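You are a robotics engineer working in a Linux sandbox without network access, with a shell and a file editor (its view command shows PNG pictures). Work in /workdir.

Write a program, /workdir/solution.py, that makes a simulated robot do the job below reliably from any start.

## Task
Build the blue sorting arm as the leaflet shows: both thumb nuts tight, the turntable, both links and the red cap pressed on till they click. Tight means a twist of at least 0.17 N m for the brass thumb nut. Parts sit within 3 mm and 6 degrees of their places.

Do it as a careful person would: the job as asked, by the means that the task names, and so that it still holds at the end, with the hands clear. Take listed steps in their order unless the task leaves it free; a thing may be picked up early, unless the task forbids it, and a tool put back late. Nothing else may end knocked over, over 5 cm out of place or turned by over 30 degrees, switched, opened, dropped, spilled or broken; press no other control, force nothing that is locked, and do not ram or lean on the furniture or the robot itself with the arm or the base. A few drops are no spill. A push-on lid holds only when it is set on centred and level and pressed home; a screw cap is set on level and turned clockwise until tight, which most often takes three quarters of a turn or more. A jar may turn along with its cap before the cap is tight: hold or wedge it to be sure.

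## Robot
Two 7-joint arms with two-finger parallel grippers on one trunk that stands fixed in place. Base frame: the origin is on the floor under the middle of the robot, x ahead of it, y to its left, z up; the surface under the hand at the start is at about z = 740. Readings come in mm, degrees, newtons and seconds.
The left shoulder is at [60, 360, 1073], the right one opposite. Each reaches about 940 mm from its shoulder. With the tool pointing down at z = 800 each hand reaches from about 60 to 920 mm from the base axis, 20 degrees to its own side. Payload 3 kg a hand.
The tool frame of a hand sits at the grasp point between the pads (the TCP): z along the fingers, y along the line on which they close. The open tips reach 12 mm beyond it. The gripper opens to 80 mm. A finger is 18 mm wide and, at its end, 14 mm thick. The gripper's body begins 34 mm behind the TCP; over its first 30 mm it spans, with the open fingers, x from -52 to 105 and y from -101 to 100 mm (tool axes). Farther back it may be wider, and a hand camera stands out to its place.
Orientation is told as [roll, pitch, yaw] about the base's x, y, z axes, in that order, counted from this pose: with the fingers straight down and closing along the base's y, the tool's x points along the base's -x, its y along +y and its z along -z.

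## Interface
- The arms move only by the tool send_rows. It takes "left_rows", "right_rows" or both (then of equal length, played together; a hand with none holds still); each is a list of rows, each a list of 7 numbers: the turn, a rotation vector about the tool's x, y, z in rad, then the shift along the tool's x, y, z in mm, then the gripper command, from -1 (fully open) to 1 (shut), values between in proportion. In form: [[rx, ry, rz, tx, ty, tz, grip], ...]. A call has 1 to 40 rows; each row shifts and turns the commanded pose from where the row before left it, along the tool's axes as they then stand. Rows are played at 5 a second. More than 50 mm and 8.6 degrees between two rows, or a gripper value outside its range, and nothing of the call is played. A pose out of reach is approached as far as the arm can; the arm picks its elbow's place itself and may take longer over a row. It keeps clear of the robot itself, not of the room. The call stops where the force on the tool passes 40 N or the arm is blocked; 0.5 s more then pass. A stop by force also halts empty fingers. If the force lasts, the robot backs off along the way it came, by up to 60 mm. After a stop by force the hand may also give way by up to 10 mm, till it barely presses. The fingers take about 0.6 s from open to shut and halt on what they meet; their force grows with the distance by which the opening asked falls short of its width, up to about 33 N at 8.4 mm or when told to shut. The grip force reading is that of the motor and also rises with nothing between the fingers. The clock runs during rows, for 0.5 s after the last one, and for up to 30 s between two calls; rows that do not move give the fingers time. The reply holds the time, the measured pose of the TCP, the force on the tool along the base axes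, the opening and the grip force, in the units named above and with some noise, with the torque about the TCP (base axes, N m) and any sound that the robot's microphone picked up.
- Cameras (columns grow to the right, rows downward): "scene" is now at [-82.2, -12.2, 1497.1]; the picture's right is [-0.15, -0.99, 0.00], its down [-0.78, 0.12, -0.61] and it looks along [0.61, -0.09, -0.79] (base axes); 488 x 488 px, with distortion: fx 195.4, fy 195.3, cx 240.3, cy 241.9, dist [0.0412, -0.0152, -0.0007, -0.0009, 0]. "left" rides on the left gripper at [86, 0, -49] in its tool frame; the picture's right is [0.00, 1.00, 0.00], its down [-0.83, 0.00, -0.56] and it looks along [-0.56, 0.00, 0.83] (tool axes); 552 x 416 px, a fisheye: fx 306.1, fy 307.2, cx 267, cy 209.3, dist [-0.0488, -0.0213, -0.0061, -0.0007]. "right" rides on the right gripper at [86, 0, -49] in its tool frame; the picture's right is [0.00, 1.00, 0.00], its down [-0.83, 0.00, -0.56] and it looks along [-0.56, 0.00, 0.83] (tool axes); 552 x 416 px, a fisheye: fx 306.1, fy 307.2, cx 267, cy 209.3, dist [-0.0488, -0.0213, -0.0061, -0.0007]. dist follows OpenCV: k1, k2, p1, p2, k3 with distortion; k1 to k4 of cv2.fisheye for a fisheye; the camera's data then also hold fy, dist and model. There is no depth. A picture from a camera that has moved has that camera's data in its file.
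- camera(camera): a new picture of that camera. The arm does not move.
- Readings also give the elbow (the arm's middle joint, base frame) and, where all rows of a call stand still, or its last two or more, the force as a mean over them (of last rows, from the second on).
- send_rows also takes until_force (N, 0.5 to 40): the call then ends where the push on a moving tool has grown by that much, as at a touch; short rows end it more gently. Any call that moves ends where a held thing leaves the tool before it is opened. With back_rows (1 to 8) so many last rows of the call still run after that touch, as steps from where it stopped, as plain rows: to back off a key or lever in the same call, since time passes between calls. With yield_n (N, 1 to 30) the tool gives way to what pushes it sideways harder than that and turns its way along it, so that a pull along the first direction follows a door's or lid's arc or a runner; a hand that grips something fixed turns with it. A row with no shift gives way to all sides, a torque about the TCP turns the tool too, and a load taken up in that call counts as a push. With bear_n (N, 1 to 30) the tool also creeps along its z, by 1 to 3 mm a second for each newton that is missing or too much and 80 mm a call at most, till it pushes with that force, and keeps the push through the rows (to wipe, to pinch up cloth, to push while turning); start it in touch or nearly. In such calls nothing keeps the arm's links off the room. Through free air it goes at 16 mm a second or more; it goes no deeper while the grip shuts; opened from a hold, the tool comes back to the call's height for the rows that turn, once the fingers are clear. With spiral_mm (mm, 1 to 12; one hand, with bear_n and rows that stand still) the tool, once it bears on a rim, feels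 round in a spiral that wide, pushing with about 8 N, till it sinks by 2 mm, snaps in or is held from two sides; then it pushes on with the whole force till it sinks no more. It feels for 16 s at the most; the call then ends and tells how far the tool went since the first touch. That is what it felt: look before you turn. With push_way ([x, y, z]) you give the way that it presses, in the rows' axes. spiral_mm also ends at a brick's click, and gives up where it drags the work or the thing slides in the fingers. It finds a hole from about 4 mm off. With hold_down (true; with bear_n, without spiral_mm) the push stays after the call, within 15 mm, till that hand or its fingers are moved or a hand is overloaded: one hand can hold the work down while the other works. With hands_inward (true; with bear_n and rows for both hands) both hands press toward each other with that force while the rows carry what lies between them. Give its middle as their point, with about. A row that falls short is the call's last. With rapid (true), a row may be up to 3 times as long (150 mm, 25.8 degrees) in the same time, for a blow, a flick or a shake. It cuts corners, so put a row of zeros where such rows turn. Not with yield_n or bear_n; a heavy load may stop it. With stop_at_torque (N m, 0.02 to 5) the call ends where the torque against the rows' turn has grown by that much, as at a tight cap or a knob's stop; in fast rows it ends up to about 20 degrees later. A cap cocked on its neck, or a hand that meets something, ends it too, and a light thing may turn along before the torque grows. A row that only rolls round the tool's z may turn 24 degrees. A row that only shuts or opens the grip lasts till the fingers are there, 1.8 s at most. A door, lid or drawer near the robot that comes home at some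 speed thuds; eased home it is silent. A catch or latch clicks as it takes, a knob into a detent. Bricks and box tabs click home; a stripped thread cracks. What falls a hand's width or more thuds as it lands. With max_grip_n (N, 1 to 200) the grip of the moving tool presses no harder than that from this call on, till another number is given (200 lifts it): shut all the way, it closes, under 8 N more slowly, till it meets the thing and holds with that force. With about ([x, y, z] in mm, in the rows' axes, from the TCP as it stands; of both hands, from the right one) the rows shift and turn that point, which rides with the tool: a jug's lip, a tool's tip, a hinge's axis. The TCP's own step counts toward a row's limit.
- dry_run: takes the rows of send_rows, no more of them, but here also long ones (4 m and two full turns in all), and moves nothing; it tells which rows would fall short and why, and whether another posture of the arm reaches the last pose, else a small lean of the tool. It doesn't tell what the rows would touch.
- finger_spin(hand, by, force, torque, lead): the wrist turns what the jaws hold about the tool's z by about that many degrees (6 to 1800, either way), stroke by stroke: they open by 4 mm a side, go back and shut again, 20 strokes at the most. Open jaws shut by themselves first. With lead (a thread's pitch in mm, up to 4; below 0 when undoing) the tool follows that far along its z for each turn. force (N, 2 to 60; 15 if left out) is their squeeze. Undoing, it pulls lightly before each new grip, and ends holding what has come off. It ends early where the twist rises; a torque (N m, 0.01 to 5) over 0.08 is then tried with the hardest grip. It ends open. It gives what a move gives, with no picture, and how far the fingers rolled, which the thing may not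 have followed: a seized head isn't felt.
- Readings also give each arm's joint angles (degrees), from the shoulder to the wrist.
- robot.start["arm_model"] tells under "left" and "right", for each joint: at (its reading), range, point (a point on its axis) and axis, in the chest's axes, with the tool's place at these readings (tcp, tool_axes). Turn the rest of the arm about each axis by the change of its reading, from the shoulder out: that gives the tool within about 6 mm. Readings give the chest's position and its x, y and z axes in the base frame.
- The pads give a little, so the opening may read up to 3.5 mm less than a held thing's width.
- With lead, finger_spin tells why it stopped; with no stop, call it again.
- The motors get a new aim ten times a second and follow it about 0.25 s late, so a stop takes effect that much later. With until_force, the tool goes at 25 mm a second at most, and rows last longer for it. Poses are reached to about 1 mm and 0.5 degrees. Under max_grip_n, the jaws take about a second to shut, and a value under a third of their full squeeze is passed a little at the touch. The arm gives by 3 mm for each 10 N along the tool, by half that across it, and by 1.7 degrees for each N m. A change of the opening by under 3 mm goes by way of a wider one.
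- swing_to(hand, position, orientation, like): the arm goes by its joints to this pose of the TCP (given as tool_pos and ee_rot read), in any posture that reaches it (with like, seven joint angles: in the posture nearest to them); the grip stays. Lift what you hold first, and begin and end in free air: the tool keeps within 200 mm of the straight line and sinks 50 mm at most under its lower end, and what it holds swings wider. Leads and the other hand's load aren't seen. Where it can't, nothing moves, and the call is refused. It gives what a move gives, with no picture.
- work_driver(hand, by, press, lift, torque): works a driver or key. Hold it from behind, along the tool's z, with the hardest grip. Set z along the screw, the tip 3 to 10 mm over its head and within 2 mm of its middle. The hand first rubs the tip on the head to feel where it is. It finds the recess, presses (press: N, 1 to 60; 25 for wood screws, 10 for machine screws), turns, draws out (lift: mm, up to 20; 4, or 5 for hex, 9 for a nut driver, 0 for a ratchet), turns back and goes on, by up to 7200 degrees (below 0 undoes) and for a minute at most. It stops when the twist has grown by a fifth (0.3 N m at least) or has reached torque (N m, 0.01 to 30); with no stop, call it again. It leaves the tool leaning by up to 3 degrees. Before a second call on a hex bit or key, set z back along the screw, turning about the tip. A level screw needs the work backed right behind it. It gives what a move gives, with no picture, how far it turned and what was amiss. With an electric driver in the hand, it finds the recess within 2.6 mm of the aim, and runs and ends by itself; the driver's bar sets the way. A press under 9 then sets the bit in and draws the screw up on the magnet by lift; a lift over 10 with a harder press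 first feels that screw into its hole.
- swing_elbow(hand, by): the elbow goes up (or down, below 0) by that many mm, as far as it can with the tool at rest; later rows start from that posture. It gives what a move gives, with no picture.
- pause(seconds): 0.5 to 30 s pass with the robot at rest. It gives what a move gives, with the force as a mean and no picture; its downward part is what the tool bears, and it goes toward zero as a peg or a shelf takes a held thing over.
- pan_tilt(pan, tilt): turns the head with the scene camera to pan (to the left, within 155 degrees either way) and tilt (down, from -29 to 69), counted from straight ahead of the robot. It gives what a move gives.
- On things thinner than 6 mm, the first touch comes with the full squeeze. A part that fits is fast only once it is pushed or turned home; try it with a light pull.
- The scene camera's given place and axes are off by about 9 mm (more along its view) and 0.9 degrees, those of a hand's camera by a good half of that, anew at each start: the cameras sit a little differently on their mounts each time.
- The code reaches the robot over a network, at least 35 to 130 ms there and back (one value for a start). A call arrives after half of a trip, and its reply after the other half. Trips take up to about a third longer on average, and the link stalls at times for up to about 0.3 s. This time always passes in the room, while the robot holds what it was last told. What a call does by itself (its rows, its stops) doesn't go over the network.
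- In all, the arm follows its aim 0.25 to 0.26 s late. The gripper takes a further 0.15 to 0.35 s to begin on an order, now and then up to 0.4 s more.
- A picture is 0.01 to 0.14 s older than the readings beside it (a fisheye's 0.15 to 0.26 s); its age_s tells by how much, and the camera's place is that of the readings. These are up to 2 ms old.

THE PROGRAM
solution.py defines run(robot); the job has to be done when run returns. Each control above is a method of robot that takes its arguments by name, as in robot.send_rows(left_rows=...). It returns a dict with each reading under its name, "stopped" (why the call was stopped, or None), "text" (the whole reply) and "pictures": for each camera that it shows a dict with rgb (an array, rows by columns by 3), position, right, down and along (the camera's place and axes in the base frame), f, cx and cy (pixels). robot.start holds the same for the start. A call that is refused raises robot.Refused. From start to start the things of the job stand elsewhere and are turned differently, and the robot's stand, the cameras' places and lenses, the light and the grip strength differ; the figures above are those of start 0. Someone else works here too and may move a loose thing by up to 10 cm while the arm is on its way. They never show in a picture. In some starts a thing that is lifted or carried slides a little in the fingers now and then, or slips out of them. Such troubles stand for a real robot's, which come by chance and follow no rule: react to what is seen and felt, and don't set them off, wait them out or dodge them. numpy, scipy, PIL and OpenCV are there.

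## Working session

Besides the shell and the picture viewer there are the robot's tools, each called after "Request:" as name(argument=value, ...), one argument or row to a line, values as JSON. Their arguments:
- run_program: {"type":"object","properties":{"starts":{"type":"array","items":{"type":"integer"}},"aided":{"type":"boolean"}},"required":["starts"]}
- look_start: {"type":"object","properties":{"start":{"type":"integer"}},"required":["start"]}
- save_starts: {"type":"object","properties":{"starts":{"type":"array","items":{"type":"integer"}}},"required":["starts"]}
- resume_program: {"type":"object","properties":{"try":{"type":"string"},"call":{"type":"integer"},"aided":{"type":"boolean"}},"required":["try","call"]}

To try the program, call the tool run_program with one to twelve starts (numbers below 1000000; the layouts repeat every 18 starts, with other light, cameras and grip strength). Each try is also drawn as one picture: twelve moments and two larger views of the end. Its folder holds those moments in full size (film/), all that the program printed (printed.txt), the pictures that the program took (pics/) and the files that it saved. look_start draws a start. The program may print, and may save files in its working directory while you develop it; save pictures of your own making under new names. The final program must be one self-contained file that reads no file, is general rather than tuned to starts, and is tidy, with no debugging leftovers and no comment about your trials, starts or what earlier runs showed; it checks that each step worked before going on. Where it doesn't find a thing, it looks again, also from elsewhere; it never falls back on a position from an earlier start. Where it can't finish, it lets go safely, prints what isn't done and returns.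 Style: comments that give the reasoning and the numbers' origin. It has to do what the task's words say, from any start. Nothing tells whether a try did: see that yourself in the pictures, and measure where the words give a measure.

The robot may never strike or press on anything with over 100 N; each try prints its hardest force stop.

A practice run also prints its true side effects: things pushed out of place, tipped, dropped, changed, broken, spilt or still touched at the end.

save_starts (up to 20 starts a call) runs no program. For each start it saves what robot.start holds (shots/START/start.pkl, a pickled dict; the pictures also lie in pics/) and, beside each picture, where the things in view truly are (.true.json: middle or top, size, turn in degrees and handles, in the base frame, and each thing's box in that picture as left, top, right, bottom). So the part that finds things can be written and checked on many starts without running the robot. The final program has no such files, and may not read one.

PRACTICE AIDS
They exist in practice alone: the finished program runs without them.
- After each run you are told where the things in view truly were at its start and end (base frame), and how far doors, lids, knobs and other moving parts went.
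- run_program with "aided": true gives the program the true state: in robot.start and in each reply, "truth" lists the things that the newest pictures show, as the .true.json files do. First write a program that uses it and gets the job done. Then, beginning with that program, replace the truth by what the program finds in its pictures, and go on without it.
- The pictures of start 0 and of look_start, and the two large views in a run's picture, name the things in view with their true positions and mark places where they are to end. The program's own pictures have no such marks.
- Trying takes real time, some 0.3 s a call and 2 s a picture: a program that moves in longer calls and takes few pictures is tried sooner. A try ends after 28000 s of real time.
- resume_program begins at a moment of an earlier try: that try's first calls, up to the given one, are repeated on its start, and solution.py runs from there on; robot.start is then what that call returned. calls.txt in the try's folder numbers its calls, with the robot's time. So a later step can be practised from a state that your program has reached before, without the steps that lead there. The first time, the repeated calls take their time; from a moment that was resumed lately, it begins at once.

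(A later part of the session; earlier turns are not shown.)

```bash
cd /workdir && cat src/30_arm.py src/40_room.py
```

```text
# --------------------------------------------------------------------------------------------
# The arms
# --------------------------------------------------------------------------------------------

POINTING_DOWN = frame(np.diag([-1.0, 1.0, -1.0]))   # the tool at roll, pitch and yaw zero
WIDEST = 80.0


class Chain:
    """The joints of one arm, to foresee what it can reach and where its links will be."""

    def __init__(self, model, chest):
        self.zero = np.radians(model['at'])
        low, high = np.radians(model['range']).T
        self.middle, self.span = (low + high) / 2, (high - low) / 2
        self.axes = unit(np.array(model['axis']) @ chest[:3, :3].T)
        self.points = apply(chest, model['point'])
        self.tool = chest @ frame(np.array(model['tool_axes']).T, model['tcp'])
        self.cross = np.cross(np.eye(3), self.axes[:, None])
        self.shoulder = self.points[0]
        self.wrist = apply(inv(self.tool), self.points[6])

    def place(self, joints):
        """Axes and points of the joints, and the tool's pose, for many sets of joint angles."""
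        a = (joints - self.zero)[..., None, None]
        turns = np.eye(3) + np.sin(a) * self.cross + (1 - np.cos(a)) * (self.cross @ self.cross)
        axes, points = np.zeros((2, len(joints), 7, 3))
        moved = np.tile(SAME, (len(joints), 1, 1))
        for j in range(7):
            axes[:, j] = moved[:, :3, :3] @ self.axes[j]
            points[:, j] = moved[:, :3, :3] @ self.points[j] + moved[:, :3, 3]
            moved[:, :3, :3] = moved[:, :3, :3] @ turns[:, j]
            moved[:, :3, 3] = points[:, j] - moved[:, :3, :3] @ self.points[j]
        return axes, points, moved @ self.tool

    def miss(self, poses, tools):
        """The shift and turn that are still to go; 300 mm count as much as a radian."""
        turn = Rotation.from_matrix(poses[:, :3, :3] @ tools[:, :3, :3].transpose(0, 2, 1)).as_rotvec()
        return np.c_[(poses[:, :3, 3] - tools[:, :3, 3]) / 300, turn]

    def toward(self, poses, joints, wish):
        """One round of damped least squares; the spare joint moves as near to the wish as it can."""
        axes, points, tools = self.place(joints)
        rates = np.concatenate([np.cross(axes, tools[:, None, :3, 3] - points) / 300, axes], 2)
        left = self.miss(poses, tools) - (wish[:, None] @ rates)[:, 0]
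        gram = rates.transpose(0, 2, 1) @ rates + 2e-4 * np.eye(6)
        step = wish + (rates @ np.linalg.solve(gram, left[..., None]))[..., 0]
        return joints + step * np.minimum(1, 0.4 / (abs(step).max(1, keepdims=True) + 1e-9))

    def spare(self, poses, joints, within=0.01):
        """By how many degrees the joints keep from their limits; -99 where they miss the pose."""
        room = np.degrees(self.span - abs(joints - self.middle))
        # The elbow is straight some 21 degrees before its limit; near there the arm loses its reach.
        room[:, 3] = np.minimum(room[:, 3], np.degrees(joints[:, 3] - self.middle[3] + self.span[3]) - 30)
        room[:, 2] = 75 - np.degrees(abs(joints[:, 2]))   # twisted farther, the elbow sticks out sideways
        return np.where(norm(self.miss(poses, self.place(joints)[2])) < within, room.min(1), -99)

    def solve(self, poses, joints=None):
        """Joint angles for the poses, with the upper arm untwisted and the joints off their limits; and their spare."""
        fresh = joints is None
        if fresh:
            joints = self.upright(poses)
        for _ in range(21 if fresh else 9):
            wish = -0.25 * np.clip((joints - self.middle) / self.span, -1.05, 1.05) ** 9 * (np.arange(7) < 6)
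            wish[:, 2] -= 0.1 * joints[:, 2]
            joints = self.toward(poses, joints, wish)
        if fresh:
            joints = self.middle + (joints - self.middle + math.pi) % (2 * math.pi) - math.pi
        return joints, self.spare(poses, joints)

    def follow(self, poses, joints):
        """The joints as rows will take them through the poses: always by the least change, which lets
        the upper arm twist by some 40 degrees in half a turn of the hand."""
        path = [joints]
        for pose in poses:
            path.append(self.toward(pose[None], path[-1][None], np.zeros((1, 7)))[0])
        return np.array(path[1:])

    def upright(self, poses):
        """First guesses: the posture of the start, swung toward the wrist and rolled like the tool."""
        joints = np.tile(self.zero, (len(poses), 1))
        wrists = poses[:, :3, :3] @ self.wrist + poses[:, :3, 3]
        swing = np.radians(bearing(wrists - self.shoulder) - bearing(self.tool[:3, 3] - self.shoulder))
        turn = poses[:, :3, :3] @ self.tool[:3, :3].T
        roll = np.arctan2(turn[:, 1, 0] - turn[:, 0, 1], turn[:, 0, 0] + turn[:, 1, 1])
        joints[:, 0] += swing * np.sign(self.axes[0, 2])
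        joints[:, 6] += (roll - swing) * np.sign(self.axes[6, 2])
        return joints

    def balls(self, joints):
        """Centres of balls of radius LINK_RADIUS that cover the links from the gripper to the shoulder."""
        _, points, tool = self.place(joints)
        flange = tool[:, :3, 3] - 125 * tool[:, :3, 2]
        stations = [flange, points[:, 6], points[:, 4], points[:, 3], points[:, 0]]
        return np.concatenate([np.linspace(a, b, n, endpoint=False, axis=1)
                               for a, b, n in zip(stations, stations[1:], (2, 2, 6, 4))], 1)


LINK_RADIUS = 62.0


@functools.lru_cache(maxsize=256)
def hand_boxes(inner, outer, sweep=0):
    """The gripper as boxes (middles, half sizes) in tool axes; y stands for both sides.

    The fingers cover all openings from inner to outer; sweep draws the hand out backward, to
    cover its way in.  Sizes are from the task, the fingers' bend from a picture.
    """
    a, b = inner / 2, outer / 2
    limits = np.array([[(-9, 9), (a, b + 14), (-11, 12)],
                       [(-9.5, 9.5), (a + 2, b + 22), (-22, -11)],
                       [(-10, 10), (a + 12, b + 27), (-34, -22)],
                       [(-32, 32), (-101, 101), (-100, -34)],
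                       [(-52, 0), (-20, 20), (-92, -48)],
                       [(0, 105), (-17, 17), (-100, -34)]], float)
    limits[:, 2, 0] -= sweep
    return limits.mean(2), np.diff(limits)[..., 0] / 2


def hand_corners(boxes):
    corners = boxes[0][:, None] + boxes[1][:, None] * np.array(list(itertools.product(BOTH, repeat=3)))
    return np.vstack([corners.reshape(-1, 3), corners[:3].reshape(-1, 3) * (1, -1, 1)])


def hand_gap(tools, boxes, points):
    """For each tool pose, how far the nearest of the points stays outside the hand."""
    gaps = np.full(len(tools), 99.0)
    if len(points):
        points = points.T.astype(np.float32)
        for i in range(0, len(tools), 32):
            back = tools[i:i + 32, :3, :3].transpose(0, 2, 1).astype(np.float32)
            local = back @ points - back @ tools[i:i + 32, :3, 3:].astype(np.float32)
            x, y, z = local[:, 0], abs(local[:, 1]), local[:, 2]
            for middle, half in zip(boxes[0].tolist(), boxes[1].tolist()):
                out = np.maximum(np.maximum(abs(x - middle[0]) - half[0], abs(y - middle[1]) - half[1]),
                                 abs(z - middle[2]) - half[2])
                gaps[i:i + 32] = np.minimum(gaps[i:i + 32], out.min(1))
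    return gaps


class Arm:
    """One arm with its latest readings, its camera, and the part it holds."""

    def __init__(self, robot, side):
        start = robot.start
        self.robot, self.side = robot, side
        self.chain = Chain(start['arm_model'][side], frame(np.array(start['chest axes']).T, start['chest position']))
        self.part = None     # the part in the fingers
        self.hold = None     # its pose in tool axes
        self.held_width = 0.0
        self.shunned = []    # tool poses at which an attempt has failed
        self.clicked = False
        self.read(start)
        self.aim = self.pose
        self.asked = self.opening
        self.camera = Camera(start['pictures'][side], self.pose)

    def read(self, reply):
        def value(name):
            return np.array(reply[f'{self.side}_{name}'], float)

        self.pose = frame(Rotation.from_euler('xyz', value('ee_rot'), degrees=True).as_matrix(),
                          value('tool_pos')) @ POINTING_DOWN
        self.joints = np.radians(value('joint angles'))
        self.force = value('mean force' if f'{self.side}_mean force' in reply else 'force')
        self.torque, self.opening = value('ft_torque'), float(value('opening'))
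        self.stopped = reply.get('stopped') or ''
        self.clicked |= any(word in str(reply.get('heard')) for word in ('snap', 'click'))

    def rows(self, poses):
        grip = float(np.clip(1 - 2 * self.asked / WIDEST, -1, 1))
        steps = [untwist(inv(a) @ b).tolist() for a, b in zip([self.aim, *poses], poses)]
        return {self.side + '_rows': [[*step[3:], *step[:3], grip] for step in steps]}

    def near(self, pose, distance, turn):
        return all(np.less(apart(self.pose, pose), (distance, turn)))

    def play(self, poses, **options):
        self.read(self.robot.send_rows(**self.rows(poses), **options))
        self.aim = poses[-1]

    def send(self, poses=(), still=2, **options):
        """Go through the poses, then stand still for some rows, since the arm follows late."""
        poses = [*poses] + [poses[-1] if len(poses) else self.aim] * still
        for i in range(0, len(poses), 40):
            self.play(poses[i:i + 40], **options)
            if self.stopped:
                break
        for _ in range(2):
            if not (self.stopped or options or self.near(self.aim, 2.5, 1.5)):
                self.play([self.aim] * 2)
        # The joints stick and slip by about a millimetre round the commanded pose.  Taking
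        # half of the miss into the aim removes a steady offset without chasing that scatter.
        if self.stopped or 'bear_n' in options or not self.near(self.aim, 5, 3):
            self.aim = self.pose
        else:
            self.aim = self.aim @ twist(untwist(inv(self.aim) @ self.pose) / 2)
        self.mind_load()

    def swing(self, joints):
        """Go to a posture by the joints; False if the robot refuses."""
        pose = self.chain.place(joints[None])[2][0]
        turn = Rotation.from_matrix((pose @ POINTING_DOWN)[:3, :3]).as_euler('xyz', degrees=True)
        try:
            self.read(self.robot.swing_to(hand=self.side, position=pose[:3, 3].tolist(), orientation=turn.tolist(),
                                          like=np.degrees(joints).tolist()))
        except self.robot.Refused:
            return False
        self.aim = self.pose
        self.mind_load()
        return not self.stopped

    def mind_load(self):
        """Notice a part that has left the fingers, or that they have caught again by a narrower end."""
        if self.part and ('held thing left' in self.stopped or self.opening < self.held_width - 3):
            self.play([self.aim] * 3)   # time for the fingers to shut
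            self.held_width = self.opening
            if self.opening > 1.5:
                raise Trouble('it has slid in the fingers')
            self.part.lose(apply(self.pose @ self.hold, self.part.shape.middle))
            self.part = None
            raise Trouble('it slipped out of the fingers')

    def reaches(self, poses):
        """Ask the robot whether it can go through the poses."""
        poses = poses[:-1][::math.ceil(len(poses) / 36)] + poses[-1:]
        return 'every row is in reach' in self.robot.dry_run(**self.rows(poses))['text']

    def glide(self, pose, step=8.0, **options):
        """A straight move.  The usual 8 mm a row is slow enough for the force stop to keep a bump light."""
        self.send(between(self.aim, pose, step), **options)

    def settle(self, pose, within=0.6, tries=4):
        """Repeat a short move till the scatter of the joints happens to be small."""
        for _ in range(tries):
            if self.near(pose, within, 0.6):
                break
            self.aim = self.pose @ twist(untwist(inv(self.pose) @ self.aim) * 0.4)
            self.glide(pose)

    def bear(self, way, force, **options):
        """Creep along a direction till the tool pushes with that force."""
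        self.send(still=4, bear_n=force, push_way=(way @ self.aim[:3, :3]).tolist(), **options)

    def open(self, width):
        self.asked = min(width, WIDEST)
        self.send(still=1)
# --------------------------------------------------------------------------------------------
# What is known of the room, and ways through it
# --------------------------------------------------------------------------------------------

class Room:
    def __init__(self, arms):
        self.arms = arms
        self.base, self.board, self.racks, self.leaflet = (Thing(s) for s in (BASE, BOARD, RACKS, LEAFLET))
        self.parts = leaflet_steps()

    def other(self, arm):
        return self.arms[arm is self.arms[0]]

    def things(self, but=None):
        """All that stands at a known place."""
        held = [arm.part for arm in self.arms]
        return [t for t in (self.base, self.board, self.racks, self.leaflet, *self.parts)
                if t.pose is not None and t is not but and t not in held]

    def cloud(self, near, reach, but=None):
        """Surface points of the things, as far as they are within reach of any of the near points."""
        points = np.vstack([np.zeros((0, 3))] + [apply(t.pose, t.shape.cloud) for t in self.things(but)])
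        return points[np.isfinite(cKDTree(near).query(points, distance_upper_bound=reach)[0])]

    def lost(self):
        return [part for part in self.parts if part.pose is None and not part.missing]

    def built(self):
        return [self.base] + [part for part in self.parts if part.fitted]

    def goal(self, part, back=0):
        """Where a part belongs, or so many mm before that on its way in.

        Its mates have some play, so they tell where it goes and, unless round, how it is turned.
        Its height is better known from the sizes than from pictures.
        """
        place = shift(-back * part.way) @ part.place
        guides = [mate.pose @ inv(mate.place) for mate in part.mates]
        turns = [guide for guide, mate in zip(guides, part.mates) if not mate.kind.round] or [self.base.pose]
        x, y, _ = np.mean([apply(guide, place[:3, 3]) for guide in guides or [self.base.pose]], 0)
        axes = spin(Z, bearing(sum(turn[:3, 0] for turn in turns))) @ place
        return frame(axes[:3, :3], (x, y, TABLE + MAT + place[2, 3]))

    def off_goal(self, part, back=0):
        """Distance and angle by which a part is off its place."""
        goal = self.goal(part, back)
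        return np.array(apart(part.kind.nearest(part.pose, goal), goal, part.kind.centre))

    def slab_gap(self, points, wary=True):
        """How far points stay from the table, the board and its surrounds, the base's plate and the leaflet.

        While a part's place is not known, all below the top of the tallest part counts as solid.
        """
        gap = points[..., 2] - TABLE - (85 if wary and self.lost() else 0)
        slabs = [(thing.pose, thing.shape.bodies[0]) for thing in (self.board, self.base, self.leaflet)]
        for pose, slab in slabs + [(self.board.pose, slab) for slab in SURROUNDS]:
            if pose is not None:
                local = apply(inv(pose), points) - slab.corners.mean(0)
                gap = np.minimum(gap, (abs(local) - np.ptp(slab.corners, axis=0) / 2).max(-1))
        return gap

    def floor(self, point):
        """Height of the table, board or base's plate under a point."""
        heights = TABLE + np.arange(20, -1, -0.5)
        column = np.c_[np.tile(point[:2], (len(heights), 1)), heights]
        return heights[np.argmax(self.slab_gap(column, False) <= 0.25)]

    def corner_gap(self, tools, corners):
        return self.slab_gap(moved(tools, corners)).min(-1)

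    def parking(self, arm):
        """Where an idle hand waits: beside the board, as far out as the wall allows, clear of the other arm and the view."""
        side = np.sign(arm.chain.shoulder[1])
        out = 430 if self.board.pose is None else np.clip(500 + side * self.board.pose[1, 3], 400, 600)
        return shift(370, side * out, 1080) @ POINTING_DOWN

    def link_gap(self, arm, joints, other_joints):
        """How far the links behind the gripper stay from the things, and the whole arm from the other one."""
        balls = arm.chain.balls(joints)
        gap = self.slab_gap(balls) - LINK_RADIUS
        low = balls[..., 2] < TABLE + 260   # nothing but the leaflet is higher than 180
        if low.any():
            points = self.cloud(balls[low], 120)
            if len(points):
                gap[low] = np.minimum(gap[low], cKDTree(points).query(balls[low])[0] - LINK_RADIUS)
        mine, theirs = (np.concatenate([a.chain.balls(q), self.hand_balls(a, q)], 1)
                        for a, q in ((arm, joints), (self.other(arm), other_joints[None])))
        return np.minimum(gap.min(1), norm(mine[:, :, None] - theirs[0]).min((1, 2)) - 2 * LINK_RADIUS - 15)

    @staticmethod
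    def hand_balls(arm, joints):
        return moved(arm.chain.place(joints)[2], np.array([(0, 55, -65), (0, -55, -65), (55, 0, -65), (0, 0, -35)]))

    def gaps(self, arm, tools, joints):
        """Clearance of the whole arm, and of the part it holds, at each tool pose."""
        boxes = hand_boxes(0, round(max(arm.opening, arm.asked)))
        points = self.cloud(tools[:, :3, 3] - 30 * tools[:, :3, 2], 175)
        gap = np.minimum.reduce([hand_gap(tools, boxes, points), self.corner_gap(tools, hand_corners(boxes)),
                                 self.link_gap(arm, joints, self.other(arm).joints)])
        if arm.part:
            load = apply(arm.hold, thin(arm.part.shape.cloud, 5.0))
            gap = np.minimum(gap, self.corner_gap(tools, load))
            if len(points):
                gap = np.minimum(gap, cKDTree(points).query(moved(tools, load), distance_upper_bound=60)[0].min(1))
        return gap

    def routes(self, arm, end):
        """Clear ways to a tool pose: straight, then over ever higher arches; by rows, then with swings.

        Each is (poses for rows, postures to swing through, poses for more rows).
        """
        chain, start = arm.chain, arm.aim
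        posture, spare = chain.solve(end[None])
        low, top = sorted((start[2, 3], end[2, 3]))
        heights = [low + lift for lift in (50, 110) if low + lift < top - 30] + [top]
        heights += [top + lift for lift in (30, 70, 120, 190) if top + lift < 1160]
        arches = [[shift(0, 0, max(height - pose[2, 3], 0)) @ pose for pose in (start, end)] for height in heights]
        for swung, (a, b) in itertools.product((False, True), [(start, end), *arches] if spare[0] > 0 else []):
            up, down = [start, *between(start, a, 11)], between(b, end, 11)
            rising, over = chain.follow(up, arm.joints), chain.solve(b[None], posture)[0][0]
            # Turning as the joints would, rather than the short way, keeps the wrist within its range.
            count = 2 + int(max(norm(b[:3, 3] - a[:3, 3]) / 11, np.degrees(abs(over - rising[-1])).sum() / 5))
            crossing = np.linspace(rising[-1], over, count)
            across = chain.place(crossing)[2]
            if not swung:
                across[:, :3, 3] = np.linspace(a[:3, 3], b[:3, 3], count)
                crossing = chain.follow(across, rising[-1])
            tools = np.array([*up, *across, *down])
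            joints = np.vstack([rising, crossing, chain.follow(down, crossing[-1])])
            # The robot can shift a few degrees from a joint at its limit to the others.
            if chain.spare(tools, joints, 0.03)[len(up) + 3:].min(initial=0) < -5:
                continue
            # An upper arm twisted by 90 degrees flips over as it passes upright; rows must keep well short of that.
            if not swung and (abs(joints[:, 2]).max() > math.radians(48) or abs(joints[-1] - posture).max() > math.radians(38)):
                continue
            gap = self.gaps(arm, tools, joints)
            # 16 mm of room on the way, twice that in a swing; near its ends rather less than they have themselves.
            gone = np.cumsum(np.r_[0, norm(np.diff(tools[:, :3, 3], axis=0))])
            wanted = np.minimum(*(min(own - 1, 0.6 * own) + 0.1 * np.maximum(far - 15, 0)
                                  for own, far in ((gap[0], gone), (gap[-1], gone[-1] - gone))))
            first, last = len(up), len(up) + count - 1
            if (gap < np.minimum(wanted, 16)).any() or (swung and gap[first:last + 1].min() < 32):
                continue
            if swung:   # in pieces, since a long swing would stray farther from the straight line than the robot allows
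                pieces = 1 + int(abs(over - rising[-1])[:6].max() / math.radians(50))
                yield (self.paced(tools[:first], gap), np.linspace(rising[-1], over, pieces + 1)[1:],
                       self.paced(tools[last:], gap[last:]))
            else:
                yield self.paced(tools, gap), [], []

    @staticmethod
    def paced(tools, gap):
        """Thin a dense way out to rows: long ones in the open, short ones near things."""
        kept = [0]
        for i in range(1, len(tools) - 1):
            distance, turn = apart(tools[kept[-1]], tools[i + 1])
            if distance > np.clip(gap[kept[-1]:i + 3].min(), 12, 46) or turn > 8.2:
                kept.append(i)
        return [tools[i] for i in kept[1:]] + [tools[-1]]

    def travel(self, arm, pose):
        """Take the hand to a pose by a clear way; False where there is none."""
        def walk(way):
            if not arm.reaches(way):
                return False
            arm.send([p for a, b in zip([arm.aim, *way], way) for p in between(a, b, 48, 8.4)])
            if arm.stopped or not arm.near(way[-1], 20, 6):
                raise Trouble(f'the {arm.side} hand was stopped on its way ({arm.stopped or "out of reach"})')
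            return True

        for first, postures, last in self.routes(arm, pose):
            if walk(first):
                return not last or (all(arm.swing(joints) for joints in postures) and walk(last))
        return False
```

```bash
cd /workdir && cat src/70_grips.py src/75_plan.py src/80_job.py
```

```text
# --------------------------------------------------------------------------------------------
# Choosing a grip
# --------------------------------------------------------------------------------------------

BACK = 56.0    # drawn back by this, the fingertips are 10 mm clear of anything that fits before the palm
SPARE = 8.0    # by how much the fingers open wider than the part


class Grips:
    """Ways to hold a part: tool poses in the part's axes, with the width held and a cost."""

    def __init__(self, tools, widths, costs):
        self.tools, self.widths, self.costs = np.array(tools), np.array(widths, float), np.array(costs, float)

    def facing_down(self, poses):
        """Those that can come from above when the part is in one of the poses."""
        kept = (poses[:, 2, :3] @ self.tools[:, :3, 2].T < -0.24).any(0)
        return Grips(self.tools[kept], self.widths[kept], self.costs[kept])


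@functools.lru_cache(maxsize=None)
def all_grips(kind):
    """Each of the kind's holds, from every 15 degrees round its closing axis, with the pads more or less on it."""
    offsets = np.array(list(itertools.product((0, -3, 3, -5.5, 5.5, -8, 8), [0], (0, 2, 4, 6, 8, 10, 11.5))))
    plane = np.array(list(itertools.product(np.arange(-20.5, 21), [0], np.arange(-20.5, 21))))
    found = []
    for point, axis, width, cost in kind.holds:
        first = shift(point) @ align(Y, axis)
        faces = [kind.shape.inside(apply(first, plane + k * (width / 2 - 0.9) * Y)) for k in BOTH]
        contact = apply(first, plane[faces[0] & faces[1]])   # square millimetres where both pads would bear
        for turn, over in itertools.product(range(0, 360, 15), (0, 180)):
            tool = first @ spin(Y, turn) @ spin(Z, over)
            local = apply(inv(tool), contact) + offsets[:, None]
            areas = ((abs(local[..., 0]) < 9) & (abs(local[..., 2] - 0.5) < 11.5)).sum(1)
            found += [(tool @ shift(-offset), width, cost + 40 / (area + 5) + abs(offset) @ (0.22, 0, 0.07))
                      for offset, area in zip(offsets, areas) if area >= 10]
    return Grips(*zip(*found))


class Station:
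    """A place where the part is taken or set down, in any of some poses, with the cost of each grip there.

    out: the way the part goes from there, or comes.  Costs are first guessed from the tool's tilt,
    and only the promising ones are worked out.  A grip that is already taken is judged less strictly.
    """

    def __init__(self, room, arm, part, grips, poses, out, taking=False):
        self.room, self.arm, self.part, self.grips, self.out, self.taking = room, arm, part, grips, out, taking
        self.poses, self.slack = poses, 2.0 * (arm.part is part)
        self.tools = poses[:, None] @ grips.tools
        tilts = angle(self.tools[..., :3, 2], -Z)
        self.costs = np.where(tilts < 76 + 5 * self.slack, tilts / (40 if taking else 20), np.inf)
        for tool in arm.shunned:
            self.costs += 1.5 * ((self.tools[..., :3, :3] * tool[:3, :3]).sum((2, 3)) > 2.85) \
                * (norm(self.tools[..., :3, 3] - tool[:3, 3]) < 12)
        floor = min(Thing(part.shape, poses[0]).bottom, TABLE + MAT)
        lowest = (self.tools[..., 2, :3] @ hand_corners(hand_boxes(0, 20)).T).min(-1) + self.tools[..., 2, 3]
        self.costs[lowest < floor + 0.3 - self.slack] = np.inf
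        self.known = np.isinf(self.costs)
        self.parked = room.other(arm).chain.solve(room.parking(room.other(arm))[None])[0][0]
        self.points = room.cloud(poses[:, :3, 3], 190 + 2 * part.shape.radius, part)

    def work_out(self, columns):
        rows, columns = np.nonzero(~self.known & np.isin(np.arange(self.known.shape[1]), columns))
        self.known[rows, columns] = True
        for width in np.unique(self.grips.widths[columns]):
            which = self.grips.widths[columns] == width
            cells = rows[which], columns[which]
            self.costs[cells] += self.cost(self.tools[cells], self.grips.tools[cells[1]], width)

    def cost(self, tools, grips, width):
        """The price of narrow gaps and of joints near their limits; infinite where the hand doesn't fit or reach."""
        room, chain = self.room, self.arm.chain
        costs, left = np.zeros(len(tools)), np.arange(len(tools))

        def charge(test, least, ample, price):
            nonlocal left
            if len(left):
                margin = test(left) + self.slack
                costs[left] += np.where(margin < least, np.inf, price * np.maximum(1 - margin / ample, 0))
                left = left[margin >= least]

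        opened, shut = hand_boxes(width, width + SPARE, BACK), hand_boxes(width, width)
        points = self.points[norm(self.points - tools[:, :3, 3].mean(0)) < 200 + np.ptp(tools[:, :3, 3], axis=0).max()]
        charge(lambda i: room.corner_gap(tools[i], hand_corners(opened)), 0.3, 2, 0.4)
        if self.taking:   # all of the part but the faces that are held
            charge(lambda i: hand_gap(grips[i], hand_boxes(width + 6, width + SPARE, BACK), self.part.shape.cloud), 1.2, 3, 1)
        charge(lambda i: hand_gap(tools[i], opened, points), 1.0, 6, 2)
        for share in (0.4, 1):
            charge(lambda i: hand_gap(shift(share * self.out) @ tools[i], shut, points), 1.0, 4, 1)
        joints = np.zeros((len(tools), 7))

        def reach(i):
            joints[i], spare = chain.solve(tools[i])
            ends = (tools[i] @ shift(-BACK * Z), shift(self.out) @ tools[i])
            return np.min([spare] + [chain.solve(end, joints[i])[1] for end in ends], 0)

        charge(reach, 4, 25, 2)
        charge(lambda i: room.link_gap(self.arm, joints[i], self.parked), 8, 25, 1)
        return costs + 0.6 * ((joints[:, 6] - chain.middle[6]) / chain.span[6]) ** 2

    def best(self, column):
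        """The tool's pose and the part's for a grip."""
        row = self.costs[:, column].argmin()
        return self.tools[row, column], self.poses[row]


def best_grip(grips, stations, limit=math.inf):
    """The total cost and number of a grip within 0.5 of the cheapest, or None if there is none under the limit."""
    columns = np.arange(len(grips.costs))
    while True:
        totals = grips.costs + sum(s.costs.min(0) for s in stations)
        settled = np.all([s.known[s.costs.argmin(0), columns] for s in stations], 0)
        done, open_ = np.where(settled, totals, np.inf), np.where(settled, np.inf, totals)
        if open_.min() >= min(done.min() - 0.5, limit):
            return (done.min(), done.argmin()) if done.min() < limit else None
        batch = np.argsort(open_)[:60]
        for station in stations:
            batch = batch[np.isfinite(open_[batch] + sum(s.costs[:, batch].min(0) for s in stations))]
            station.work_out(batch)
# --------------------------------------------------------------------------------------------
# Planning a carry
# --------------------------------------------------------------------------------------------

YAWS = np.array([spin(Z, yaw) for yaw in range(0, 360, 30)])
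HOVER = 26.0   # room under a carried part when it is looked at, enough for one that has slid in the fingers


class Berth:
    """Where a part is to be put: its poses there, the way in, and for how far it is guided."""

    def __init__(self, poses, way=-Z, lead=0, cost=0, final=False):
        self.poses, self.way, self.lead, self.cost, self.final = np.array(poses), way, lead, cost, final

    def station(self, room, arm, part, grips):
        return Station(room, arm, part, grips, self.poses, -self.way * (self.lead + HOVER))


class Planner:
    def __init__(self, room):
        self.room = room

    def home(self, part):
        goal = self.room.goal(part, part.thread)
        return Berth(goal @ part.kind.alike, goal[:3, :3] @ part.place[:3, :3].T @ part.way,
                     part.lead - part.thread, final=True)

    def way_out(self, part):
        """The move that frees a part: up, unless it is half way home."""
        return (HOVER + 20) * (-self.home(part).way if self.room.off_goal(part)[0] < part.lead + 2 else Z)

    def spots(self, part):
        """Free places on the board: roomy ones first, then near ones."""
        room, radius = self.room, part.shape.radius
        grid = np.array(list(itertools.product(np.arange(BOARD.low[0], BOARD.high[0], 10),
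                                               np.arange(BOARD.low[1], BOARD.high[1], 10), [0])))
        grid = grid[(abs(grid - BOARD.middle) < (BOARD.high - BOARD.low) / 2 - 0.7 * radius - 8)[:, :2].all(1)]
        grid = apply(room.board.pose, grid)
        grid = grid[room.slab_gap(grid + 4 * Z, False) > 3]
        points = room.cloud(grid, 200, part)
        free = cKDTree(points[points[:, 2] > TABLE + MAT + 1, :2]).query(grid[:, :2])[0] - radius
        worth = np.where(free > 10, np.minimum(free, 80) - 0.06 * norm(grid - part.middle), -np.inf)
        for _ in range(3):
            if np.isfinite(worth.max()):
                spot = grid[worth.argmax()]
                worth[norm(grid - spot) < 90] = -np.inf
                yield spot

    def stopovers(self, part, steepest):
        """Places to set a part down with its axis at most so far from upright.

        The hand can't tilt far near the table, so a part may be let go leaning, as long as it falls back.
        """
        kind = part.kind
        if part.rack is not None:
            yield Berth(self.room.board.pose @ part.rack @ kind.alike, lead=20, cost=1)
        for i, spot in enumerate(self.spots(part)):
            for rest in kind.rests:
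                if kind.steepness(rest) <= steepest:
                    corners, height = apply(rest, kind.shape.corners), apply(rest, kind.centre)[2]
                    leans = [(X, 0)]
                    for toward in (X, -X, Y, -Y):
                        tipping = math.degrees(math.atan((corners[corners[:, 2] < 0.5] @ toward).max() / height))
                        leans += [(np.cross(Z, toward), lean) for lean in (8, 16, 24) if lean < 0.7 * tipping]
                    for axis, lean in leans:
                        poses = shift(spot) @ YAWS @ kind.grounded(spin(axis, lean) @ rest)
                        cost = 0.3 * i + lean / 8 + kind.steepness(rest) / 20
                        # The next grip leans toward the part's top; the wrist does that best sideways.
                        yield Berth(poses[abs(poses[:, 0, 2]) < 0.52], cost=cost)

    def anywhere(self, arm):
        """Stopovers for the part in the fingers; at worst it is put down as it hangs, from a little height."""
        hanging = arm.part.kind.grounded(frame((arm.pose @ arm.hold)[:3, :3]))
        return [*self.stopovers(arm.part, 180), *[Berth(shift(spot + height * Z) @ YAWS @ hanging, cost=8 + height)
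                                                  for spot in self.spots(arm.part) for height in (0, 8, 20)]]

    def carry(self, part, berths, limit=math.inf):
        """The cheapest (arm, tool pose, part's pose as that grip takes it, width, berth), or None."""
        room, plan, poses = self.room, None, part.pose @ part.kind.alike
        grips = all_grips(part.kind).facing_down(poses)
        berths = sorted(berths, key=lambda berth: berth.cost)
        for arm in sorted(room.arms, key=lambda arm: norm(part.middle - arm.chain.shoulder)):
            taking = Station(room, arm, part, grips, poses, self.way_out(part), taking=True)
            for berth in berths:
                if berth.cost + (grips.costs + taking.costs.min(0)).min() < limit:
                    found = best_grip(grips, [taking, berth.station(room, arm, part, grips)], limit - berth.cost)
                    if found:
                        limit = found[0] + berth.cost - 0.3
                        plan = arm, *taking.best(found[1]), grips.widths[found[1]], berth
        return plan

    def next_carry(self, part):
        """Straight home if a fair grip allows it; else to a place where it stands more upright, or more freely."""
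        steepness = part.kind.steepness(part.pose)
        return (self.carry(part, [self.home(part)], 9) or self.carry(part, self.stopovers(part, steepness - 35))
                or self.carry(part, [self.home(part)]) or self.carry(part, self.stopovers(part, steepness + 10)))

    def held(self, arm, berths):
        """The cheapest (berth, part's pose there) for the part in the fingers, or None."""
        grips, plan, limit = Grips([inv(arm.hold)], [round(arm.held_width + 0.5)], [0]), None, math.inf
        for berth in berths:
            station = berth.station(self.room, arm, arm.part, grips)
            if found := best_grip(grips, [station], limit - berth.cost):
                limit, plan = found[0] + berth.cost, (berth, station.best(0)[1])
        return plan
# --------------------------------------------------------------------------------------------
# The job
# --------------------------------------------------------------------------------------------

PITCH = 1.0    # the nuts go down by 1 mm a turn
ATTEMPTS = 12  # carries for one part, stopovers included


class Job:
    def __init__(self, robot):
        self.room = Room([Arm(robot, side) for side in ('left', 'right')])
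        self.eyes, self.planner = Eyes(self.room), Planner(self.room)
        self.twist = 0.25   # N m for the nuts: half as much again as the 0.17 that the task asks for

    def go(self, arm, pose):
        self.eyes.use(arm)
        if not self.room.travel(arm, pose):
            raise Trouble(f'the {arm.side} hand has no clear way there')

    def reach_for(self, arm, part, tool, width):
        """Bring the open fingers round a part, looking once more on the way."""
        arm.shunned.append(tool)
        arm.asked = width + SPARE
        self.go(arm, tool @ shift(-BACK * Z))
        try:
            self.eyes.check(self.eyes.picture(arm), part)
        except Trouble:
            arm.shunned.pop()
            raise
        arm.glide(tool @ shift(-4 * Z), 5, until_force=4)
        if not arm.stopped:
            arm.settle(tool @ shift(-4 * Z), 1.0)
            arm.glide(tool, 2, until_force=4)
        if not arm.near(tool, 3, 3):
            arm.glide(arm.aim @ shift(-BACK * Z))
            raise Trouble('the fingers met something on their way to it')
        arm.shunned.pop()

    def take(self, arm, part, tool, pose, width):
        out = self.planner.way_out(part)
        self.reach_for(arm, part, tool, width)
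        arm.open(0)
        arm.send(still=2)
        # By the task, the opening may read up to 3.5 mm less than the width held.
        if not max(width - 4, 2) < arm.opening < width + 2:
            arm.shunned.append(tool)
            self.let_go(arm, width)
            raise Trouble(f'the fingers did not close on its {width:.0f} mm')
        # The pads have centred and squared it; the hand's miss remains along them.
        miss = untwist(inv(arm.pose) @ tool) * (1, 0, 1, 0, 1, 0)
        arm.part, arm.hold, arm.held_width = part, twist(miss) @ inv(tool) @ pose, arm.opening
        part.fitted = part.fast = False
        arm.glide(shift(out) @ arm.aim, 5, until_force=12)
        if arm.stopped:
            arm.shunned.append(tool)
            self.let_go(arm, width)
            raise Trouble('it is caught on something')

    def let_go(self, arm, width):
        if arm.part:
            arm.part.pose, arm.part = arm.pose @ arm.hold, None
        arm.open(width + SPARE)
        arm.send(still=1)
        arm.glide(arm.aim @ shift(-BACK * Z))

    def bring(self, arm, berths):
        """Carry the held part to just before a berth and look at it there; returns the berth and its pose in it."""
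        for _ in range(3):
            plan = self.planner.held(arm, berths)
            if not plan:
                break
            berth, pose = plan
            hover = shift(-berth.way * (berth.lead + HOVER)) @ pose
            self.go(arm, hover @ inv(arm.hold))
            view = self.eyes.measure_hold(arm)
            if np.less(apart(arm.pose @ arm.hold, hover), (5, 5)).all():
                if berth.final:
                    self.eyes.measure_mates(arm.part, self.eyes.build_views + [view])
                return berth, pose
        raise Trouble('the hand can not bring it there as it is held')

    def seat(self, arm, entry, home):
        """Feel the held part along the way between two tool poses; returns how far short of the end it stays."""
        way = unit(home[:3, 3] - entry[:3, 3])

        def short():
            return (home[:3, 3] - arm.pose[:3, 3]) @ way

        arm.glide(entry, 5, until_force=4)
        if not arm.stopped:
            arm.settle(entry)
        for _ in range(4):
            arm.glide(shift(way * (short() + 2)) @ arm.aim, 2, until_force=3)
            before = short()
            if arm.clicked or before < 1.5:
                break
            # A plain push first: a spiral drags the work about when the part is already in its slot.
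            arm.bear(way, 6)
            if short() > max(before - 1.5, 2.5) and not arm.clicked:
                arm.bear(way, 6, spiral_mm=3)
            if short() > before - 1.5 or short() < 1.5:
                break
        return short()

    def press(self, arm, home, way):
        """Press a part that is on its shaft till it clicks."""
        if angle(way, -Z) < 45:
            for force in (8, 13, 18):
                if not arm.clicked:
                    arm.bear(way, force)
            return
        # Pushed from the side, the stack sways by some 4 mm and then is levered up, so that the shaft
        # no longer lines up.  So the pushes go past that sway, slope downward, and stay under the 14 N
        # at which the board slides.
        for depth, drop in ((4, 0.5), (6, 1.2), (7.5, 2), (3, 2.5), (8, 3)):
            if not arm.clicked and (depth < 4 or -arm.force @ way < 8):
                arm.glide(shift(depth * way - drop * Z) @ home, 2, until_force=7)
        arm.glide(home, 3)
        arm.settle(home, 1.5, 2)

    def insert(self, arm, berth, pose):
        """One go at sliding the held part into a berth; where it fails, the part is drawn back."""
        part = arm.part
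        entry = shift(-berth.way * (berth.lead + 3)) @ pose
        if berth.final:
            entry, pose = (part.kind.nearest(self.room.goal(part, back), pose) for back in (part.lead + 3, part.thread))
        entry, home = entry @ inv(arm.hold), pose @ inv(arm.hold)
        clicks, arm.clicked = berth.final and part.clicks, False
        short = self.seat(arm, entry, home)
        if clicks and short < 5:
            self.press(arm, home, berth.way)
        # Half of the shortest guided way, 6 mm, tells a part that is in from one that stands on the rim.
        if not (arm.clicked if clicks else short < 3):
            farthest = arm.pose
            arm.glide(shift(-3 * berth.way) @ farthest)   # the push ends first, lest that pass for a pull
            arm.glide(shift(-berth.way * HOVER) @ entry, 4, until_force=10)
            if not arm.stopped:
                return False
            arm.glide(farthest, 3, until_force=10)   # it holds against a pull, so it is on after all
        part.fast = clicks
        return True

    def lower(self, arm, pose):
        """Set the held part down by touch."""
        arm.glide(shift(4 * Z) @ pose @ inv(arm.hold), 4, until_force=3)
        if not arm.stopped:
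            arm.glide(shift(-HOVER * Z) @ arm.aim, 2, until_force=3)

    def put(self, arm, berths):
        """Put the held part in a berth and let go; True if that was its final place."""
        for _ in range(3):
            berth, pose = self.bring(arm, berths)
            if not berth.lead:
                self.lower(arm, pose)
            if not berth.lead or self.insert(arm, berth, pose):
                self.let_go(arm, arm.held_width + 0.5)
                return berth.final
        arm.part.balked = berth.final
        raise Trouble('it does not go in')

    def free_hands(self):
        for arm in self.room.arms:
            if arm.part:
                self.eyes.measure_hold(arm)
                self.put(arm, self.planner.anywhere(arm))

    def tighten(self, nut):
        """Screw a nut down from straight above, with the fingertips 2 mm short of its underside."""
        room = self.room
        grips = Grips([shift(0, 0, 14.2) @ POINTING_DOWN], [24.5], [0])
        nut.pose = shift(0, 0, max(nut.pose[2, 3] - room.goal(nut)[2, 3], 0)) @ room.goal(nut)
        stations = [Station(room, arm, nut, grips, nut.pose @ NUT.alike, HOVER * Z) for arm in room.arms]
        found = [(best[0] - 0.5 * (s.arm is self.eyes.active), s) for s in stations if (best := best_grip(grips, [s]))]
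        if not found:
            raise Trouble('no hand reaches it from straight above')
        station = min(found, key=lambda f: f[0])[1]
        arm = station.arm
        self.reach_for(arm, nut, station.best(0)[0], 24.5)
        arm.settle(station.best(0)[0])
        # Fingers that roll without taking the nut along must not run down onto the clamp plate.
        lowest = room.goal(nut)[2, 3] + 12.3
        for _ in range(4):
            turns = min((arm.pose[2, 3] - lowest) / PITCH, 3)
            if turns > 0.3 and not arm.stopped:
                # A lighter squeeze slips on the tight nut before the twist is felt to rise.
                arm.read(arm.robot.finger_spin(hand=arm.side, by=360 * turns, force=30, torque=self.twist, lead=PITCH))
                arm.aim, arm.asked = arm.pose, arm.opening
        tight = 'torque asked for' in arm.stopped
        arm.glide(arm.aim @ shift(-BACK * Z))
        if not tight:
            self.twist = 0.21   # a weak grip may slip short of 0.25
            raise Trouble('it did not come tight')

    def attempt(self, part):
        """One carry of the part, to its place or to a stopover."""
        eyes, planner = self.eyes, self.planner
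        part.missing = False
        eyes.find_lost()
        if part.pose is None or not eyes.measure(part):
            raise Trouble('it is not to be seen')
        if not self.is_on(part):
            plan = planner.next_carry(part)
            if not plan:
                raise Trouble('there is no grip on it')
            arm, tool, pose, width, berth = plan
            self.take(arm, part, tool, pose, width)
            if not self.put(arm, [berth]):
                return
            if not eyes.verify(part, part.thread):
                raise Trouble('it does not sit in its place')
        if part.thread:
            part.fitted = False
            self.tighten(part)
            if not eyes.verify(part):
                raise Trouble('it is tight, but not down on the clamp plate')
        part.pose, part.fitted = part.kind.nearest(part.pose, self.room.goal(part)), True

    def is_on(self, part):
        """Whether a part needs no more carrying: a nut is on its stud, another in its place and clicked if it should."""
        if part.thread:
            off = apply(inv(self.room.goal(part)), part.pose[:3, 3])
            return norm(off[:2]) < 4 and off[2] < part.thread + 3 and part.kind.steepness(part.pose) < 15
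        return part.fast == part.clicks and (self.room.off_goal(part) < (part.leeway if part.fast else 1) * ALLOWED).all()

    def advance(self, part):
        """One step toward having a part in its place."""
        room, eyes = self.room, self.eyes
        self.free_hands()
        if part.balked:   # the fault may be with what it goes into
            part.balked = False
            if not all([eyes.verify(mate) for mate in part.mates]):
                raise Trouble('what it goes on is out of place')
        self.attempt(part)
        if part.fitted:
            for arm in room.arms:
                arm.shunned.clear()
            last = all(part.fitted for part in room.parts)
            eyes.recheck(eyes.close_views(room.base.marks + 60 * Z, 260) if last else eyes.build_views)

    def build(self):
        """Work on the first part that is not in its place, till none is left or one has used up its attempts."""
        attempts = collections.Counter()
        while (part := next((p for p in self.room.parts if not p.fitted), None)) and attempts[part] < ATTEMPTS:
            attempts[part] += 1
            succeeds(part.name, self.advance, part)

    def finish(self):
        """Set down what is still held, and take both hands clear."""
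        any(succeeds('setting down', self.free_hands) for _ in range(3))
        for arm in self.room.arms:
            any(succeeds('clearing the hands', self.eyes.park, arm) for _ in range(3))


def succeeds(what, action, *arguments):
    """Whether an action goes through.  After a Trouble, a refused call or any other fault the robot stands still."""
    try:
        action(*arguments)
    except Exception as fault:
        print(f'{what}: {fault}')
        return False
    return True


def run(robot):
    job = Job(robot)
    if any(succeeds('looking round', job.eyes.survey) for _ in range(3)):
        job.build()
    job.finish()
    left = [part.name for part in job.room.parts if not part.fitted]
    print('Not done: ' + ', '.join(left) if left else 'The sorting arm is built.')
```

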